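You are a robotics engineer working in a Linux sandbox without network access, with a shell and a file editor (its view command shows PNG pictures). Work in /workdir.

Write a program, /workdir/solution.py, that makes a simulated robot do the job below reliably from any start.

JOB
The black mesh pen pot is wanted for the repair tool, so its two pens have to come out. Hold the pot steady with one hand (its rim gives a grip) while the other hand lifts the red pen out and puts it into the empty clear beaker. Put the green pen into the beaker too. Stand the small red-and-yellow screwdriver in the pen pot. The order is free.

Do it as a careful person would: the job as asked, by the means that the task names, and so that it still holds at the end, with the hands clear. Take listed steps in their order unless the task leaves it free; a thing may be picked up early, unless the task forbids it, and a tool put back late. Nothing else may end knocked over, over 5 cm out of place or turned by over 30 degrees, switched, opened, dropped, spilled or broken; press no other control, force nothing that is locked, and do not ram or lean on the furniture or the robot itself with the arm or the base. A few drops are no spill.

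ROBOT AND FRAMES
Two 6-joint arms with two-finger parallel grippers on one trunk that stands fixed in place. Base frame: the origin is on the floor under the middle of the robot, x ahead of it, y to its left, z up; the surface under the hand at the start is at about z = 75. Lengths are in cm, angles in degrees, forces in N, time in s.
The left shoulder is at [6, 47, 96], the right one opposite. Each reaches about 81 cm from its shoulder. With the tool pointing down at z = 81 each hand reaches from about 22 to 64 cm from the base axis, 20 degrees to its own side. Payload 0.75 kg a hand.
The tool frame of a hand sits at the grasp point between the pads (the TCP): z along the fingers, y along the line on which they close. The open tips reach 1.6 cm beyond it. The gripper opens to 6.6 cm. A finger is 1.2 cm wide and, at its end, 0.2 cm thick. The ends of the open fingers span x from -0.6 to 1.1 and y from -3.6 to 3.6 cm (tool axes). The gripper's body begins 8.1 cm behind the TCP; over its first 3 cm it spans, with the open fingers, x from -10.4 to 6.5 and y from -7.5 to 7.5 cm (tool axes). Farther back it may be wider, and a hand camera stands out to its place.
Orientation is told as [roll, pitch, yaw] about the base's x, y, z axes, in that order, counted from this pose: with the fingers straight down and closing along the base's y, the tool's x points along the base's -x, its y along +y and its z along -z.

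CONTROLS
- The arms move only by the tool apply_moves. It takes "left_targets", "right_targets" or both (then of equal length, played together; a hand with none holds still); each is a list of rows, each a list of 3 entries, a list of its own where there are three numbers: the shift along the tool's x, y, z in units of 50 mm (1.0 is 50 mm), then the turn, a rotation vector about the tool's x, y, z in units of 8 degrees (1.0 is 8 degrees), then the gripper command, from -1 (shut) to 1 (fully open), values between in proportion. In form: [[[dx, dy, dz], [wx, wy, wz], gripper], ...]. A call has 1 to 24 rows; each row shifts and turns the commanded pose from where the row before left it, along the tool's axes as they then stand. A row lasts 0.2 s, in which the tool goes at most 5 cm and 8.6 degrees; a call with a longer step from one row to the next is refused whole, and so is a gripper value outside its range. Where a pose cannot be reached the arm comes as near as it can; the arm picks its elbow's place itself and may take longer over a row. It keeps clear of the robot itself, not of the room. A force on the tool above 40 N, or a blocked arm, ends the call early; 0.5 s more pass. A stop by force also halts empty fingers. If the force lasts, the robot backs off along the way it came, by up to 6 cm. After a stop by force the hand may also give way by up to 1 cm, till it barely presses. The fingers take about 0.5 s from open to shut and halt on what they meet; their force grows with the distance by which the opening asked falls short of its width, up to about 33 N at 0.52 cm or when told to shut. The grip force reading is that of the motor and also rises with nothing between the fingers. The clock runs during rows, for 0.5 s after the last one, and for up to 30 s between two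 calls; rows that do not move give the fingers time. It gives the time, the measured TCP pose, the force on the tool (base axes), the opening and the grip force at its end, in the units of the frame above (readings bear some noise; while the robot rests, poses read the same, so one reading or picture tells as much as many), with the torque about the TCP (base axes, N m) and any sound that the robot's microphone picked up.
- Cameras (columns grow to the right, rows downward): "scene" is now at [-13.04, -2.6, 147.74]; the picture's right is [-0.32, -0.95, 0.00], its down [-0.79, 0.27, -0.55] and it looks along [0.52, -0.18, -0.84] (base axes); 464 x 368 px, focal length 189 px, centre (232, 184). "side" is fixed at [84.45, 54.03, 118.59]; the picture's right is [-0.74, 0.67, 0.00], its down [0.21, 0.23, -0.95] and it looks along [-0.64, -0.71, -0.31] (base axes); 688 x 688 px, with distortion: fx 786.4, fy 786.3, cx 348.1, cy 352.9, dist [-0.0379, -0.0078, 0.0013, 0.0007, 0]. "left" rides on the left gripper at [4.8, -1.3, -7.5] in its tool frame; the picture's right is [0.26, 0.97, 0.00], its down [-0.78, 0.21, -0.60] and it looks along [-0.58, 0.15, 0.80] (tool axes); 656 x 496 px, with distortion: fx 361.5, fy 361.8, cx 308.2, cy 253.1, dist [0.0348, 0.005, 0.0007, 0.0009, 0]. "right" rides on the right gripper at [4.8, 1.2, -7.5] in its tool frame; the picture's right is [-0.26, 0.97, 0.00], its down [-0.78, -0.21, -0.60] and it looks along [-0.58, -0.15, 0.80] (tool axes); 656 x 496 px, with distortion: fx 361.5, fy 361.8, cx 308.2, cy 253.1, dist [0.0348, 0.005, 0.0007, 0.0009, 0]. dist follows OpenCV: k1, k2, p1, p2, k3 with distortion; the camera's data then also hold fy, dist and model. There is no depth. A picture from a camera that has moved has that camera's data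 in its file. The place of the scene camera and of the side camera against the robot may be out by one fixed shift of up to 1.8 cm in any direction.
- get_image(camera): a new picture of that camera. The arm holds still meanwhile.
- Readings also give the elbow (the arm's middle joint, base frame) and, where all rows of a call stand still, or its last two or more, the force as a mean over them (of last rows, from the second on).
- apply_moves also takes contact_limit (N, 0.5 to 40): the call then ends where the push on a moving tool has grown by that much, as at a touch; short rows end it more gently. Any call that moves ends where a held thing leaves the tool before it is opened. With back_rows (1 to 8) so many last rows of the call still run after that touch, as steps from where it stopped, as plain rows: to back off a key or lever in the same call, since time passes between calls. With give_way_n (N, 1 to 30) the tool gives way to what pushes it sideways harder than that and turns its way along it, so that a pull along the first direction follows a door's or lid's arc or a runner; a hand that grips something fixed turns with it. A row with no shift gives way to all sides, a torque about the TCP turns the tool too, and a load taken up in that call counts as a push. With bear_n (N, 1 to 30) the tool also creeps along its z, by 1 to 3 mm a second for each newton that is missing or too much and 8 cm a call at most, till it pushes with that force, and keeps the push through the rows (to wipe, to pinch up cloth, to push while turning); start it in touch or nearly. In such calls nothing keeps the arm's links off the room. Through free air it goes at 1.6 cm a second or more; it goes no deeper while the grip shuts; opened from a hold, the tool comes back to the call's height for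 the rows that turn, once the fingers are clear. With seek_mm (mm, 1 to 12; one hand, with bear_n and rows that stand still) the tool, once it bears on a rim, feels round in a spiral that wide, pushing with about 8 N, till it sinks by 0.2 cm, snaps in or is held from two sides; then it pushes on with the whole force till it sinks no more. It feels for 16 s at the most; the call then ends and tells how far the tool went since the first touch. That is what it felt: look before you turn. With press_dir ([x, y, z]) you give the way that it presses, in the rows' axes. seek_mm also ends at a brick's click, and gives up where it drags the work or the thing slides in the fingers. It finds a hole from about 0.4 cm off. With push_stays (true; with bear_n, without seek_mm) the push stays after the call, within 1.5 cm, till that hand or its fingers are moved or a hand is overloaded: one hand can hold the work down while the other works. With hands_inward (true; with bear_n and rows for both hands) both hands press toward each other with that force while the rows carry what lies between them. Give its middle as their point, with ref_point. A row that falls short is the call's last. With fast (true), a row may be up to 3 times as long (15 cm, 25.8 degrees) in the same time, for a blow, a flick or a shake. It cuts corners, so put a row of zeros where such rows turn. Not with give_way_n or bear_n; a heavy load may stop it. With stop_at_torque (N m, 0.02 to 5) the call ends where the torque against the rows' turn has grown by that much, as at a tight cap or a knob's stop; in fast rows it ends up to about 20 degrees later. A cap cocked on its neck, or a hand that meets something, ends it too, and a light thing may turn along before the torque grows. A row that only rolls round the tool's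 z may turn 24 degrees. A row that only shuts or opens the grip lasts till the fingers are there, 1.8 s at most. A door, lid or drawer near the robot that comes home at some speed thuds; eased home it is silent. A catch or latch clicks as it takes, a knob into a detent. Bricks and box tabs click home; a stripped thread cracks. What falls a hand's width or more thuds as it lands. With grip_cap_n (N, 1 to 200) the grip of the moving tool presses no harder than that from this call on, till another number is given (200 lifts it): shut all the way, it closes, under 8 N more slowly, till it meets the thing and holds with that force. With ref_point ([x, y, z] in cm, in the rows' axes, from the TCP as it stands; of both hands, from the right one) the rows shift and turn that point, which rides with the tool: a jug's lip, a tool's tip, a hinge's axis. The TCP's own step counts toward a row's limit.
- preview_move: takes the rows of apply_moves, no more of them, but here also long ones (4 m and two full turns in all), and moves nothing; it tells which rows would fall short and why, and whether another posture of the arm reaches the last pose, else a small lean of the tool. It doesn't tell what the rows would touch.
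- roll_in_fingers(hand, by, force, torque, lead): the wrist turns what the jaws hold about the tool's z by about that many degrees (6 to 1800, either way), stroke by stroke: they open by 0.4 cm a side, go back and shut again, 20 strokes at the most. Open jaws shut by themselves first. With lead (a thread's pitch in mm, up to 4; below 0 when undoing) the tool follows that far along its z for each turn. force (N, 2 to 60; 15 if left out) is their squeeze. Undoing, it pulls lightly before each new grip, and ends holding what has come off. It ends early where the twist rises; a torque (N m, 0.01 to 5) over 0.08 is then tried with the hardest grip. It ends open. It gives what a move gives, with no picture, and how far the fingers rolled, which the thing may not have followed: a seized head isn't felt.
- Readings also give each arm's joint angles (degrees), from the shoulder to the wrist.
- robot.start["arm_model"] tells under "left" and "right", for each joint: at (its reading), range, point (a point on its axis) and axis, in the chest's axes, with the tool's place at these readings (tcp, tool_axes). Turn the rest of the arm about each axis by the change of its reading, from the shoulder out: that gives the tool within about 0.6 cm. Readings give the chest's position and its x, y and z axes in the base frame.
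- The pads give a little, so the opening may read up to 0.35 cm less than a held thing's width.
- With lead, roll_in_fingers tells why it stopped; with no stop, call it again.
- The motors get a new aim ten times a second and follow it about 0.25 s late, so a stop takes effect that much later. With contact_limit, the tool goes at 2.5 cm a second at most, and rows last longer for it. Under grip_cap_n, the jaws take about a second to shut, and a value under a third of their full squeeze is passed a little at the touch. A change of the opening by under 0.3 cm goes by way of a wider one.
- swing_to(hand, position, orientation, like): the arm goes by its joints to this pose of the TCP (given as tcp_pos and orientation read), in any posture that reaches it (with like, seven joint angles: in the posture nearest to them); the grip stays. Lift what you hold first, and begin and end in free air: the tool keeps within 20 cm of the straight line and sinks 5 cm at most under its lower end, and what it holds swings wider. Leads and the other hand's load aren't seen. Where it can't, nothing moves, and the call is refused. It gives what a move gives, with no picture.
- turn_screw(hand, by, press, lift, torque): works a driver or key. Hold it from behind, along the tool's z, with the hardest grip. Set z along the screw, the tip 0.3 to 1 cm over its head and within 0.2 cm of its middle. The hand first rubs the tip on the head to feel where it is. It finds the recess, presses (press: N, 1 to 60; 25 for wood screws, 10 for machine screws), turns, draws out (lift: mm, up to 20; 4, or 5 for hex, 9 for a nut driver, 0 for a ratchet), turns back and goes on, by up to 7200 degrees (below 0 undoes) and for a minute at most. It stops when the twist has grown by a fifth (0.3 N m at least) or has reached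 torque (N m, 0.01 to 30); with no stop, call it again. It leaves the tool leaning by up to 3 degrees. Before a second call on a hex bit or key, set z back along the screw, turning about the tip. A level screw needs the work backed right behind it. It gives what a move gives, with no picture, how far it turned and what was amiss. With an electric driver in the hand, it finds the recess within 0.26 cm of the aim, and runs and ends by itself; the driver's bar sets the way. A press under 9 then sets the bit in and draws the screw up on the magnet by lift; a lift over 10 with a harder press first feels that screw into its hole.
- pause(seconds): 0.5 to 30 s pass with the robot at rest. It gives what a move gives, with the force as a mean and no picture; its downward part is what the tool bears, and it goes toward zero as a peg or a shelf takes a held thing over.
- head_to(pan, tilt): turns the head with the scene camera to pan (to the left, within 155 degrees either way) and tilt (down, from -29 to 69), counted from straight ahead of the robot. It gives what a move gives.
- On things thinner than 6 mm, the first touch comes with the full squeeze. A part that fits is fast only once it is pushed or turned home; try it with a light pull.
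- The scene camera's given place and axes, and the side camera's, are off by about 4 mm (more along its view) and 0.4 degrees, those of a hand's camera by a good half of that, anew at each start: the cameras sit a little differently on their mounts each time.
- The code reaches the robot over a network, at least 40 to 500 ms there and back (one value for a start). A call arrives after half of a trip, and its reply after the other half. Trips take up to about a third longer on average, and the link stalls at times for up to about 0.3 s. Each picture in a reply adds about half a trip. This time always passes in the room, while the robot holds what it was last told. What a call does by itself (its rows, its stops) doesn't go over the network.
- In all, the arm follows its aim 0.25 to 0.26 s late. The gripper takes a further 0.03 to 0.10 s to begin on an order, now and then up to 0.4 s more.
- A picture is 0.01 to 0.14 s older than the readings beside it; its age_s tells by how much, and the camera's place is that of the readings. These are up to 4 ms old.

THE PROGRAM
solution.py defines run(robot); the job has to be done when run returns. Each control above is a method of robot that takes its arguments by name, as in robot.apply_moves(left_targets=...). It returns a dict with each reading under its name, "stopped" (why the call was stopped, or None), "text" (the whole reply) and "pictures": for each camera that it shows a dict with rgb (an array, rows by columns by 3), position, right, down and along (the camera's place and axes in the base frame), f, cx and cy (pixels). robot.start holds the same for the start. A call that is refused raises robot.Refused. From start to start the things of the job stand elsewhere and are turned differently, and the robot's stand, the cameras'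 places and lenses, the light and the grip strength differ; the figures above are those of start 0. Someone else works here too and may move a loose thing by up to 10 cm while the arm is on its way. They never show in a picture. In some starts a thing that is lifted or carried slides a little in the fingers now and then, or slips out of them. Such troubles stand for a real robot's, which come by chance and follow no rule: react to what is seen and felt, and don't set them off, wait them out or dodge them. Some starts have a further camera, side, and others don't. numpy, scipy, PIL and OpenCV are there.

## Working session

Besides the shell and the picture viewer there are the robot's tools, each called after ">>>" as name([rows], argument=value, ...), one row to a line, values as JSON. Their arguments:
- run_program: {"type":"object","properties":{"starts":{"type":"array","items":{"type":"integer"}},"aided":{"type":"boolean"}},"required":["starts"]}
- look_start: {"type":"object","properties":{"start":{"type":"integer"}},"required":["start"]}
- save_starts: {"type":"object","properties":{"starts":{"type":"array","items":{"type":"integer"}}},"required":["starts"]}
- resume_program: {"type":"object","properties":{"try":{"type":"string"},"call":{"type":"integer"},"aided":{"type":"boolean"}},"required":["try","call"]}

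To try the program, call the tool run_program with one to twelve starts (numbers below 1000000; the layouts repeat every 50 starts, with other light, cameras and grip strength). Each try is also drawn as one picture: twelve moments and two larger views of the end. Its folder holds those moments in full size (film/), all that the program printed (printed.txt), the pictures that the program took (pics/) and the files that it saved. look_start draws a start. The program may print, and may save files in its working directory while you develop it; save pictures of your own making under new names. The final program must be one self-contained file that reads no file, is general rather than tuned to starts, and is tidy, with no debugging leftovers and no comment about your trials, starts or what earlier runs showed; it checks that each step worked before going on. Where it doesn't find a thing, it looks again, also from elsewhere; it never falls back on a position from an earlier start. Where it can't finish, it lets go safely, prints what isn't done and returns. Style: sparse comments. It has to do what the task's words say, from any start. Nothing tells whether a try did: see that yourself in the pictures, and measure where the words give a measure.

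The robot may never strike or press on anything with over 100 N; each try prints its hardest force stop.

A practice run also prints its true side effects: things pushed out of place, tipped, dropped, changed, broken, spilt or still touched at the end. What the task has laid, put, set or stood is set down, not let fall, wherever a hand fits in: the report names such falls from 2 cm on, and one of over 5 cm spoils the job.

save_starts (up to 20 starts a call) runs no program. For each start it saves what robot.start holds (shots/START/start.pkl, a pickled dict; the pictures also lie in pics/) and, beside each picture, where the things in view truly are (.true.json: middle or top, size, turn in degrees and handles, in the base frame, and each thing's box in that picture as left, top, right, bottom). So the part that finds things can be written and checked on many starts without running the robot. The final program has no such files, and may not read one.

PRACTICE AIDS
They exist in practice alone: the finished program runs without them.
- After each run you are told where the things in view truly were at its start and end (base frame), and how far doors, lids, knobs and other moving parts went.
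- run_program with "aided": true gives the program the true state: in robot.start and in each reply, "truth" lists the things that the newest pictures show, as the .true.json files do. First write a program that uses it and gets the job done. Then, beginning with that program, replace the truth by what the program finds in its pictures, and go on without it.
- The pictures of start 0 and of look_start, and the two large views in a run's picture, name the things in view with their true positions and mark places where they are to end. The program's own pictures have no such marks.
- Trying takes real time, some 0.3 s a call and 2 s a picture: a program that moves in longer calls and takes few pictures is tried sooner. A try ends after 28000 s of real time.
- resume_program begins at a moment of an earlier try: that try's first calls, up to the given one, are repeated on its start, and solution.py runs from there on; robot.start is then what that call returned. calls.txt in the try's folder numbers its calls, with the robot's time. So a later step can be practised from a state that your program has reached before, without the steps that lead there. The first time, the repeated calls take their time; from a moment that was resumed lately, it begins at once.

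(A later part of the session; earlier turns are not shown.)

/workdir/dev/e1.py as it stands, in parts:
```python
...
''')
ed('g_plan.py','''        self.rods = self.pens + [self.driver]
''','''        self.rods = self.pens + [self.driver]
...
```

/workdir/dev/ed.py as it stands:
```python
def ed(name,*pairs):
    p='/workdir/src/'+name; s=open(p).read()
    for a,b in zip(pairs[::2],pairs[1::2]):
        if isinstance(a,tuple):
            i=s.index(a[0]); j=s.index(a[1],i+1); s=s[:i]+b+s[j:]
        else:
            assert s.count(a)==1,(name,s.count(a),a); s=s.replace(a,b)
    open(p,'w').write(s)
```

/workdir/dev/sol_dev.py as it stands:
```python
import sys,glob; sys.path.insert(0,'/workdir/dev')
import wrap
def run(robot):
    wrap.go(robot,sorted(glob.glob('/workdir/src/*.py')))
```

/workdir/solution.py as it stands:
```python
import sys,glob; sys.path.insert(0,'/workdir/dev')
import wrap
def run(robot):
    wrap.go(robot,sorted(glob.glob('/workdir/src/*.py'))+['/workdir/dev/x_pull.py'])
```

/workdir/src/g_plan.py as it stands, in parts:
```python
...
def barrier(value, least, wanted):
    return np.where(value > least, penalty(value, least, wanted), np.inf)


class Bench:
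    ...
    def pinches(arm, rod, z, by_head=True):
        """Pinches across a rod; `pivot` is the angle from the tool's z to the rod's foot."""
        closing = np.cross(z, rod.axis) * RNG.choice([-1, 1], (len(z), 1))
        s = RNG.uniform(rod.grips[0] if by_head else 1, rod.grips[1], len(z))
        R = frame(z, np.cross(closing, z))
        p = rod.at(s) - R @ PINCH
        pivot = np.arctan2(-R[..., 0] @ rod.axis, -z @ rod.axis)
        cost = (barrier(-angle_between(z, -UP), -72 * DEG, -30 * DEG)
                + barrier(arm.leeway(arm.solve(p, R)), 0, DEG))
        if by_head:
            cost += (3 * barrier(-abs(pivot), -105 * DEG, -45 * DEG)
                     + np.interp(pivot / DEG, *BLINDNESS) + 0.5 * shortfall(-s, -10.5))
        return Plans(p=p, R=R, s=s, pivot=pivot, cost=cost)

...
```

>>> run_program(starts=[2,7,16,22], aided=true)

```text
start 2: the program ran to its end; ended at 716 s after 344 calls; force stops 0; side effects: none; picture: runs/067_start2/film.png
truly, at the start (base frame, cm): pen pot middle [26.9, -8.3, 79.9], turned 139.0 degrees; pen middle [26.9, -7.2, 81.4], turned 139.0 degrees; beaker top [31.4, 7.1, 75.4], turned -81.0 degrees; pen middle [25.7, -8.6, 81.4], turned 136.0 degrees; red screwdriver middle [58.1, -17.2, 75.7], turned -151.0 degrees; pen pot top [26.9, -8.3, 75.4], turned 139.0 degrees; lab beaker middle [31.4, 7.3, 79.7], turned -81.0 degrees; thumb stick middle [47.6, -7.0, 78.2], turned to -0.0 degrees (shut 0.0, open 20.0); thumb stick middle [53.7, -3.9, 78.3], turned to -0.0 degrees (shut 0.0, open 20.0); ribbon cable middle [50.4, -9.3, 77.7], turned to 0.1 degrees (shut 0.0, open 50.0); opened gamepad middle [51.6, -6.6, 76.6], turned -90.0 degrees; worn battery pack middle [46.8,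 -9.4, 75.3], turned -34.0 degrees; ribbon loop middle [52.1, -10.3, 78.1], turned to -0.0 degrees (shut 0.0, open 50.0); flex tail middle [57.3, -7.4, 78.4], turned to -0.0 degrees (shut 0.0, open 50.0); flex contact pad middle [54.6, -12.6, 78.3], turned to 1.5 degrees (shut 0.0, open 50.0); key board middle [55.6, -9.1, 77.2], turned -90.0 degrees
truly, at the end (base frame, cm): pen pot middle [26.7, -8.0, 79.9], turned 137.0 degrees; pen middle [28.7, 0.6, 75.5], turned 174.0 degrees; beaker top [31.4, 7.1, 75.4], turned -82.0 degrees; pen middle [30.5, 7.0, 81.5], turned -173.0 degrees; red screwdriver middle [25.9, -7.8, 80.2], turned 168.0 degrees; pen pot top [26.7, -8.0, 75.4], turned 137.0 degrees; iron's power key middle [47.8, 36.6, 77.2], slid to -0.0 (shut 0.0, open 0.2); cordless soldering iron middle [47.8, 36.7, 76.2], turned -90.0 degrees; pair of tweezers middle [48.2, -24.9, 75.5], turned -134.0 degrees; tweezer leg middle [47.8, -26.1, 75.5], turned to -0.0 degrees (shut 0.0, open 4.0); soldering tray middle [51.5, 36.0, 75.7], turned -90.0 degrees; green circuit board middle [54.2, 31.0, 75.6], turned -90.0 degrees; swivel cap middle [23.4, -7.2, 85.6], turned to 11.1 degrees (shut 0.0, open 360.0); inner frame middle [54.3, -24.3, 75.7], turned -123.0 degrees; kitchen scale tare button middle [47.4, 56.5, 76.9], slid to -0.0 (shut 0.0, open 0.2); lab beaker middle [31.4, 7.3, 79.7], turned -82.0 degrees
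truly, parts that move: thumb stick turns from 0 (shut) to 20 (open) degrees: -0 at the start, -0 to -0 on the way, -0 at the end; thumb stick turns from 0 (shut) to 20 (open) degrees: -0 at the start, -0 to -0 on the way, -0 at the end; ribbon cable turns from 0 (shut) to 50 (open) degrees: 0.1 at the start, 0.1 to 0.1 on the way, 0.1 at the end; ribbon loop turns from 0 (shut) to 50 (open) degrees: -0 at the start, -0 to -0 on the way, -0 at the end; flex tail turns from 0 (shut) to 50 (open) degrees: -0 at the start, -0 to -0 on the way, -0 at the end; flex contact pad turns from 0 (shut) to 50 (open) degrees: 1.5 at the start, 1.5 to 1.5 on the way, 1.5 at the end; tweezer leg turns from 0 (shut) to 4 (open) degrees: -0 at the start, -0 to -0 on the way, -0 at the end; swivel cap turns from 0 (shut) to 360 (open) degrees: -0 at the start, -0 to 11.1 on the way, 11.1 at the end
40 near g lifted 8
50 DROPPED red pen 85.4
129 direct [np.float64(inf), np.float64(inf)]
155 Setback: the red pen had to be moved to open ground first.
173 Setback: no free pose to take the red pen.
173 Setback: no free pose to take the red pen.
195 Setback: the fingers missed the red pen.
196 Setback: no free pose to take the red pen.
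196 Setback: no free pose to take the red pen.
196 Setback: no free pose to take the red pen.
196 Setback: no free pose to take the red pen.
196 Setback: no free pose to take the red pen.
223 DROPPED screwdriver 79.0
243 direct [np.float64(inf), np.float64(22.4)]
269 Setback: the screwdriver had to be moved to open ground first.
319 Setback: the pen pot is not under the hand.
344 Not done: the red pen is not in the beaker.

start 7: the program ran to its end; ended at 1281 s after 628 calls; force stops 0; side effects: none; picture: runs/067_start7/film.png
truly, at the start (base frame, cm): pen pot middle [28.4, -13.5, 79.9], turned -70.0 degrees; pen middle [27.9, -14.5, 81.4], turned -69.0 degrees; beaker top [23.5, 18.3, 75.4], turned 47.0 degrees; pen middle [29.6, -13.8, 81.4], turned -73.0 degrees; red screwdriver middle [53.1, -12.2, 75.7], turned -151.0 degrees; pen pot top [28.4, -13.5, 75.4], turned -70.0 degrees; thumb stick middle [42.6, -2.0, 78.2], turned to -0.0 degrees (shut 0.0, open 20.0); thumb stick middle [48.7, 1.1, 78.3], turned to -0.0 degrees (shut 0.0, open 20.0); ribbon cable middle [45.4, -4.3, 77.7], turned to 0.1 degrees (shut 0.0, open 50.0); ribbon loop middle [47.1, -5.3, 78.1], turned to -0.0 degrees (shut 0.0, open 50.0); opened gamepad middle [46.6, -1.7, 76.6], turned -90.0 degrees; worn battery pack middle [41.8, -4.4, 75.3], turned -34.0 degrees; flex tail middle [52.3, -2.4, 78.4], turned to -0.0 degrees (shut 0.0, open 50.0); lab beaker middle [23.4, 18.2, 79.7], turned 47.0 degrees; flex contact pad middle [49.6, -7.7, 78.3], turned to 1.5 degrees (shut 0.0, open 50.0); key board middle [50.6, -4.1, 77.2], turned -90.0 degrees
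truly, at the end (base frame, cm): pen pot middle [28.6, -14.7, 79.9], turned -74.0 degrees; pen middle [23.4, 19.3, 81.5], turned 75.0 degrees; beaker top [23.6, 18.3, 75.4], turned 46.0 degrees; pen middle [24.5, 17.6, 81.6], turned -79.0 degrees; red screwdriver middle [32.2, -5.3, 75.6], turned -91.0 degrees; pen pot top [28.6, -14.7, 75.4], turned -74.0 degrees; iron's power key middle [42.8, 41.6, 77.2], slid to -0.0 (shut 0.0, open 0.2); cordless soldering iron middle [42.8, 41.7, 76.2], turned -90.0 degrees; soldering tray middle [46.5, 41.0, 75.7], turned -90.0 degrees; green circuit board middle [49.2, 36.0, 75.6], turned -90.0 degrees; tweezer leg middle [42.8, -21.1, 75.5], turned to -0.0 degrees (shut 0.0, open 4.0); pair of tweezers middle [43.2, -19.9, 75.5], turned -134.0 degrees; lab beaker middle [23.5, 18.2, 79.7], turned 46.0 degrees; inner frame middle [49.3, -19.3, 75.7], turned -123.0 degrees; test key middle [58.7, -47.4, 76.8], slid to -0.0 (shut 0.0, open 0.2); red circuit board middle [41.5, -57.0, 75.3], turned -90.0 degrees
truly, parts that move: thumb stick turns from 0 (shut) to 20 (open) degrees: -0 at the start, -0 to -0 on the way, -0 at the end; thumb stick turns from 0 (shut) to 20 (open) degrees: -0 at the start, -0 to -0 on the way, -0 at the end; ribbon cable turns from 0 (shut) to 50 (open) degrees: 0.1 at the start, 0.1 to 0.1 on the way, 0.1 at the end; ribbon loop turns from 0 (shut) to 50 (open) degrees: -0 at the start, -0 to -0 on the way, -0 at the end; flex tail turns from 0 (shut) to 50 (open) degrees: -0 at the start, -0 to -0 on the way, -0 at the end; flex contact pad turns from 0 (shut) to 50 (open) degrees: 1.5 at the start, 1.5 to 1.5 on the way, 1.5 at the end; tweezer leg turns from 0 (shut) to 4 (open) degrees: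 -0 at the start, -0 to -0 on the way, -0 at the end; iron's power key slides from 0 (shut) to 2 (open) mm: -0 at the start, -0 to -0 on the way, -0 at the end
47 near g lifted 58
57 DROPPED red pen 85.0
137 direct [np.float64(8.5), np.float64(9.2)]
165 Setback: the red pen had to be moved to open ground first.
219 Setback: the beaker is not under the hand.
274 DROPPED screwdriver 79.5
297 direct [np.float64(9.7), np.float64(8.3)]
313 Setback: the fingers missed the screwdriver.
336 Setback: no free pose over the pen pot.
389 Setback: no free pose over the pen pot.
441 Setback: no free pose over the pen pot.
443 Setback: the right arm stopped: stopped in row 1 (right hand): the held thing left the tool; the commanded pos
444 Setback: the screwdriver is not in the fingers.
486 Setback: no free pose over the pen pot.
539 Setback: no free pose over the pen pot.
575 Setback: the screwdriver is not where it was.
615 Setback: no free pose over the pen pot.
628 Not done: the screwdriver is not in the pen pot.

start 16: the program ran to its end; ended at 1214 s after 565 calls; force stops 0; side effects: none; picture: runs/067_start16/film.png
truly, at the start (base frame, cm): pen pot middle [25.8, -10.8, 79.9], turned 157.0 degrees; pen middle [25.5, -9.7, 81.4], turned 157.0 degrees; beaker top [23.9, 21.6, 75.4], turned -7.0 degrees; pen middle [24.8, -11.4, 81.4], turned 154.0 degrees; red screwdriver middle [53.1, -12.2, 75.7], turned -151.0 degrees; pen pot top [25.8, -10.8, 75.4], turned 157.0 degrees; lab beaker middle [23.7, 21.6, 79.7], turned -7.0 degrees; tweezer leg middle [42.8, -21.1, 75.5], turned to -0.0 degrees (shut 0.0, open 4.0); pair of tweezers middle [43.2, -19.9, 75.5], turned -134.0 degrees; thumb stick middle [42.6, -2.0, 78.2], turned to -0.0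 degrees (shut 0.0, open 20.0); inner frame middle [49.3, -19.3, 75.7], turned -123.0 degrees; thumb stick middle [48.7, 1.1, 78.3], turned to -0.0 degrees (shut 0.0, open 20.0); swivel cap middle [47.9, -15.1, 75.8], turned to -0.0 degrees (shut 0.0, open 360.0); ribbon cable middle [45.4, -4.3, 77.7], turned to 0.1 degrees (shut 0.0, open 50.0); worn battery pack middle [41.8, -4.4, 75.3], turned -34.0 degrees; opened gamepad middle [46.6, -1.6, 76.6], turned -90.0 degrees
truly, at the end (base frame, cm): pen pot middle [26.2, -10.6, 79.9], turned 159.0 degrees; pen middle [36.3, -16.1, 75.5], turned 113.0 degrees; beaker top [23.9, 21.6, 75.4], turned -7.0 degrees; pen middle [23.5, 20.0, 82.1], turned -86.0 degrees; red screwdriver middle [26.4, -10.0, 80.2], turned 137.0 degrees; pen pot top [26.2, -10.6, 75.4], turned 159.0 degrees; iron's power key middle [42.8, 41.6, 77.2], slid to -0.0 (shut 0.0, open 0.2); cordless soldering iron middle [42.8, 41.7, 76.2], turned -90.0 degrees; lab beaker middle [23.7, 21.6, 79.7], turned -7.0 degrees; soldering tray middle [46.5, 41.0, 75.7], turned -90.0 degrees; green circuit board middle [49.2, 36.0, 75.6], turned -90.0 degrees; tweezer leg middle [42.8, -21.1, 75.5], turned to -0.0 degrees (shut 0.0, open 4.0); pair of tweezers middle [43.2, -19.9, 75.5], turned -134.0 degrees; swivel cap middle [24.3, -8.1, 85.4], turned to 1.7 degrees (shut 0.0, open 360.0); inner frame middle [49.3, -19.3, 75.7], turned -123.0 degrees; test key middle [58.7, -47.4, 76.8], slid to -0.0 (shut 0.0, open 0.2)
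truly, parts that move: tweezer leg turns from 0 (shut) to 4 (open) degrees: -0 at the start, -0 to -0 on the way, -0 at the end; thumb stick turns from 0 (shut) to 20 (open) degrees: -0 at the start, -0 to -0 on the way, -0 at the end; thumb stick turns from 0 (shut) to 20 (open) degrees: -0 at the start, -0 to -0 on the way, -0 at the end; swivel cap turns from 0 (shut) to 360 (open) degrees: -0 at the start, -3.2 to 1.7 on the way, 1.7 at the end; ribbon cable turns from 0 (shut) to 50 (open) degrees: 0.1 at the start, 0.1 to 0.1 on the way, 0.1 at the end; ribbon loop turns from 0 (shut) to 50 (open) degrees: -0 at the start, -0 to -0 on the way, -0 at the end; flex tail turns from 0 (shut) to 50 (open) degrees: -0 at the start, -0 to -0 on the way, -0 at the end; flex contact pad turns from 0 (shut) to 50 (open) degrees: 1.5 at the start, 1.5 to 1.5 on the way, 1.5 at the end
44 near g lifted 9
54 DROPPED red pen 82.5
131 direct [np.float64(inf), np.float64(12.0)]
146 Setback: the red pen has turned.
149 Setback: the red pen has turned.
171 Setback: no free pose over the beaker.
223 Setback: no free pose over the beaker.
275 Setback: no free pose over the beaker.
325 Setback: no free pose over the beaker.
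379 Setback: no free pose over the beaker.
428 Setback: the right arm stopped: stopped in row 3 (right hand): the held thing left the tool; the commanded pos
461 DROPPED screwdriver 79.7
480 direct [np.float64(inf), np.float64(2.9)]
504 Setback: the screwdriver had to be moved to open ground first.
565 Not done: the red pen is not in the beaker.

start 22: the program ran to its end; ended at 946 s after 435 calls; force stops 0; side effects: none; picture: runs/067_start22/film.png
truly, at the start (base frame, cm): pen pot middle [35.3, -3.3, 79.9], turned -65.0 degrees; pen middle [34.9, -4.3, 81.4], turned -64.0 degrees; beaker top [35.1, 24.6, 75.4], turned -8.0 degrees; pen middle [36.5, -3.5, 81.4], turned -68.0 degrees; red screwdriver middle [58.1, -12.2, 75.7], turned -151.0 degrees; pen pot top [35.3, -3.3, 75.4], turned -65.0 degrees; lab beaker middle [34.9, 24.6, 79.7], turned -8.0 degrees; pair of tweezers middle [48.2, -19.9, 75.5], turned -134.0 degrees; thumb stick middle [47.6, -2.0, 78.2], turned to -0.0 degrees (shut 0.0, open 20.0); tweezer leg middle [47.8, -21.1, 75.5], turned to -0.0 degrees (shut 0.0, open 4.0); ribbon cable middle [50.4, -4.3, 77.7], turned to 0.1 degrees (shut 0.0, open 50.0); worn battery pack middle [46.8, -4.4, 75.3], turned -34.0 degrees; ribbon loop middle [52.1, -5.3, 78.1], turned to -0.0 degrees (shut 0.0, open 50.0); swivel cap middle [52.9, -15.1, 75.8], turned to -0.0 degrees (shut 0.0, open 360.0); flex contact pad middle [54.6, -7.6, 78.3], turned to 1.5 degrees (shut 0.0, open 50.0); inner frame middle [54.3, -19.3, 75.7], turned -123.0 degrees
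truly, at the end (base frame, cm): pen pot middle [35.1, -4.0, 79.9], turned -80.0 degrees; pen middle [35.7, 23.4, 81.5], turned -110.0 degrees; beaker top [35.4, 24.4, 75.4], turned -8.0 degrees; pen middle [34.1, 23.1, 82.0], turned -89.0 degrees; red screwdriver middle [35.8, -4.1, 80.2], turned -1.0 degrees; lab beaker middle [35.2, 24.4, 79.7], turned -8.0 degrees; iron's power key middle [47.8, 41.6, 77.2], slid to -0.0 (shut 0.0, open 0.2); cordless soldering iron middle [47.8, 41.7, 76.2], turned -90.0 degrees; soldering tray middle [51.5, 41.0, 75.7], turned -90.0 degrees; green circuit board middle [54.2, 36.0, 75.6], turned -90.0 degrees; tweezer leg middle [47.8, -21.1, 75.5], turned to -0.0 degrees (shut 0.0, open 4.0); pair of tweezers middle [48.2, -19.9, 75.5], turned -134.0 degrees; swivel cap middle [38.4, -4.1, 85.6], turned to -12.8 degrees (shut 0.0, open 360.0); inner frame middle [54.3, -19.3, 75.7], turned -123.0 degrees; red circuit board middle [46.5, -57.0, 75.3], turned -90.0 degrees; blue circuit board middle [63.5, 39.0, 75.3], turned -90.0 degrees
truly, parts that move: thumb stick turns from 0 (shut) to 20 (open) degrees: -0 at the start, -0 to -0 on the way, -0 at the end; tweezer leg turns from 0 (shut) to 4 (open) degrees: -0 at the start, -0 to -0 on the way, -0 at the end; ribbon cable turns from 0 (shut) to 50 (open) degrees: 0.1 at the start, 0.1 to 0.1 on the way, 0.1 at the end; ribbon loop turns from 0 (shut) to 50 (open) degrees: -0 at the start, -0 to -0 on the way, -0 at the end; swivel cap turns from 0 (shut) to 360 (open) degrees: -0 at the start, -13.1 to 0.8 on the way, -12.8 at the end; flex contact pad turns from 0 (shut) to 50 (open) degrees: 1.5 at the start, 1.5 to 1.5 on the way, 1.5 at the end; thumb stick turns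 from 0 (shut) to 20 (open) degrees: -0 at the start, -0 to -0 on the way, -0 at the end; thumb stick turns from 0 (shut) to 20 (open) degrees: -0 at the start, -0 to -0 on the way, -0 at the end
53 near r lifted 19
63 DROPPED green pen 79.4
99 Setback: no free pose over the beaker.
103 Setback: no free pose over the beaker.
152 Setback: the red pen is not where it was.
213 direct [np.float64(8.4), np.float64(inf)]
237 Setback: the green pen had to be moved to open ground first.
329 DROPPED screwdriver 79.8
348 direct [np.float64(6.9), np.float64(10.0)]
374 Setback: the left arm stopped: stopped in row 10 (left hand): the held thing left the tool; the commanded pose
375 Setback: the screwdriver is not in the fingers.
435 Done: both pens are in the beaker and the screwdriver stands in the pen pot.
```

```bash
cd /workdir/runs; for s in 2 7 16 22; do echo == $s; grep -B2 "sink_onto" 067_start$s/trace.txt | grep -v "sink_onto\|^--\|put_back" | sed 's/  */ /g' | paste - - | cut -c1-150 | head -7; done; awk '$1>=88 && $1<=112' 067_start22/trace.txt | grep -v "glide\|track" | cut -c1-120
```

```text
== 2
129 PRINT direct [np.float64(inf), np.float64(inf)]	129 pick right red pen cost 7.8 s 1.1 pivot -100
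174 pick right red pen cost 12.5 s 1.4 pivot 108	201 screwdriver q 0.91 [ 63.35 -13.6 75.26] [-0.84 -0.54 -0.02]
201 pick right screwdriver cost 4.9 s 9.5 pivot -68	243 PRINT direct [np.float64(inf), np.float64(22.4)]
243 pick right screwdriver cost 0.1 s 4.6 pivot -112	290 screwdriver q 0.96 [ 36.16 -35.32 74.71] [-0.03 1. -0.01]
290 pick right screwdriver cost 2.5 s 9.3 pivot 68	
== 7
137 PRINT direct [np.float64(8.5), np.float64(9.2)]	137 pick left red pen cost 0.3 s 6.6 pivot 104
185 red pen q 0.89 [26.62 8.07 75.6 ] [ 0.73 -0.68 -0. ]	187 pick right red pen cost 3.5 s 9.7 pivot 66
248 screwdriver q 0.86 [58.44 -9.14 75.61] [-0.87 -0.49 -0.01]	248 pick right screwdriver cost 3.7 s 9.6 pivot 65
297 PRINT direct [np.float64(9.7), np.float64(8.3)]	297 pick left screwdriver cost 0.1 s 3.5 pivot -113
314 glide left [33.83 0.85 81.63] err [-0.14 -0.04 0.07] F [9.3, -12.2, -8.3] gap 2.2	315 pick right screwdriver cost 7.4 s 9.3 pivot 99
364 screwdriver q 0.92 [34.58 1.07 75.8 ] [-0.08 -1. -0. ]	366 pick right screwdriver cost 8.4 s 9.4 pivot 105
418 screwdriver q 0.94 [35.1 0.93 75.61] [-0.11 -0.99 -0.01]	420 pick right screwdriver cost 8.6 s 9.3 pivot 104
== 16
131 PRINT direct [np.float64(inf), np.float64(12.0)]	131 pick right red pen cost 0.2 s 3.4 pivot -110
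147 glide right [ 36.12 -20.91 80.95] err [-0.05 0.08 -0.11] F [10.4, 7.2, -8.7] gap 2.21	147 pick right red pen cost 2.7 s 9.4 pivot 68
149 PRINT Setback: the red pen has turned.	149 pick right red pen cost 12.0 s 9.2 pivot 103
201 red pen q 0.85 [ 36.88 -22.91 74.52] [-0.26 0.96 0. ]	201 pick right red pen cost 9.6 s 9.2 pivot 104
253 red pen q 0.69 [ 37.08 -23.06 74.57] [-0.31 0.95 0.01]	253 pick right red pen cost 6.6 s 9.4 pivot 105
305 red pen q 0.81 [ 38.02 -22.73 74.95] [-0.3 0.95 0. ]	305 pick right red pen cost 6.4 s 9.3 pivot 105
356 red pen q 0.83 [ 38.35 -22.89 75.62] [-0.34 0.94 -0. ]	356 pick right red pen cost 6.4 s 9.3 pivot 104
== 22
213 PRINT direct [np.float64(8.4), np.float64(inf)]	213 pick left green pen cost 0.5 s 5.9 pivot -99
257 green pen q 0.99 [22.67 0.2 75.71] [ 0.53 0.85 -0.01]	257 pick left green pen cost 5.0 s 9.3 pivot -59
306 screwdriver q 0.85 [62.59 -9.05 74.95] [-0.83 -0.55 0.03]	306 pick right screwdriver cost 4.1 s 9.6 pivot -68
348 PRINT direct [np.float64(6.9), np.float64(10.0)]	348 pick left screwdriver cost 0.6 s 9.2 pivot 104
393 screwdriver q 0.93 [29.59 16.38 75.69] [-0.11 -0.99 0.03]	393 pick left screwdriver cost 5.3 s 9.4 pivot 73
89     pen pot  q [0.98] of 55 [34.84 -3.95 74.98] d [ 0.02 -0.   -0.  ] tilt [ 1.2  3.  -1. ]
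92     pen pot  q [0.97] of 65 [34.84 -3.96 74.95] d [ 0.01 -0.   -0.05] tilt [ 1.   3.2 -0.5]
97       grip right 0 gap 0.78 29.3
98 stand right
99     held red pen cover 29 s 12.4 pv -3
99 PRINT Setback: no free pose over the beaker.
99 release_pot
100       grip left 2.6 gap 2.6 0.1
101 stand right
103     held red pen cover 28 s 12.4 pv -3
103 PRINT Setback: no free pose over the beaker.
103 put_back left
103 put_back right
```

```bash
cd /workdir/dev; python - <<'E'
from ed import ed
ed('g_plan.py',"(3 * barrier(-abs(pivot), -105 * DEG, -45 * DEG)","(1.7 * barrier(-abs(pivot), -90 * DEG, -45 * DEG)")
E
cp sol_dev.py ../solution.py
```

```text
(no output)
```

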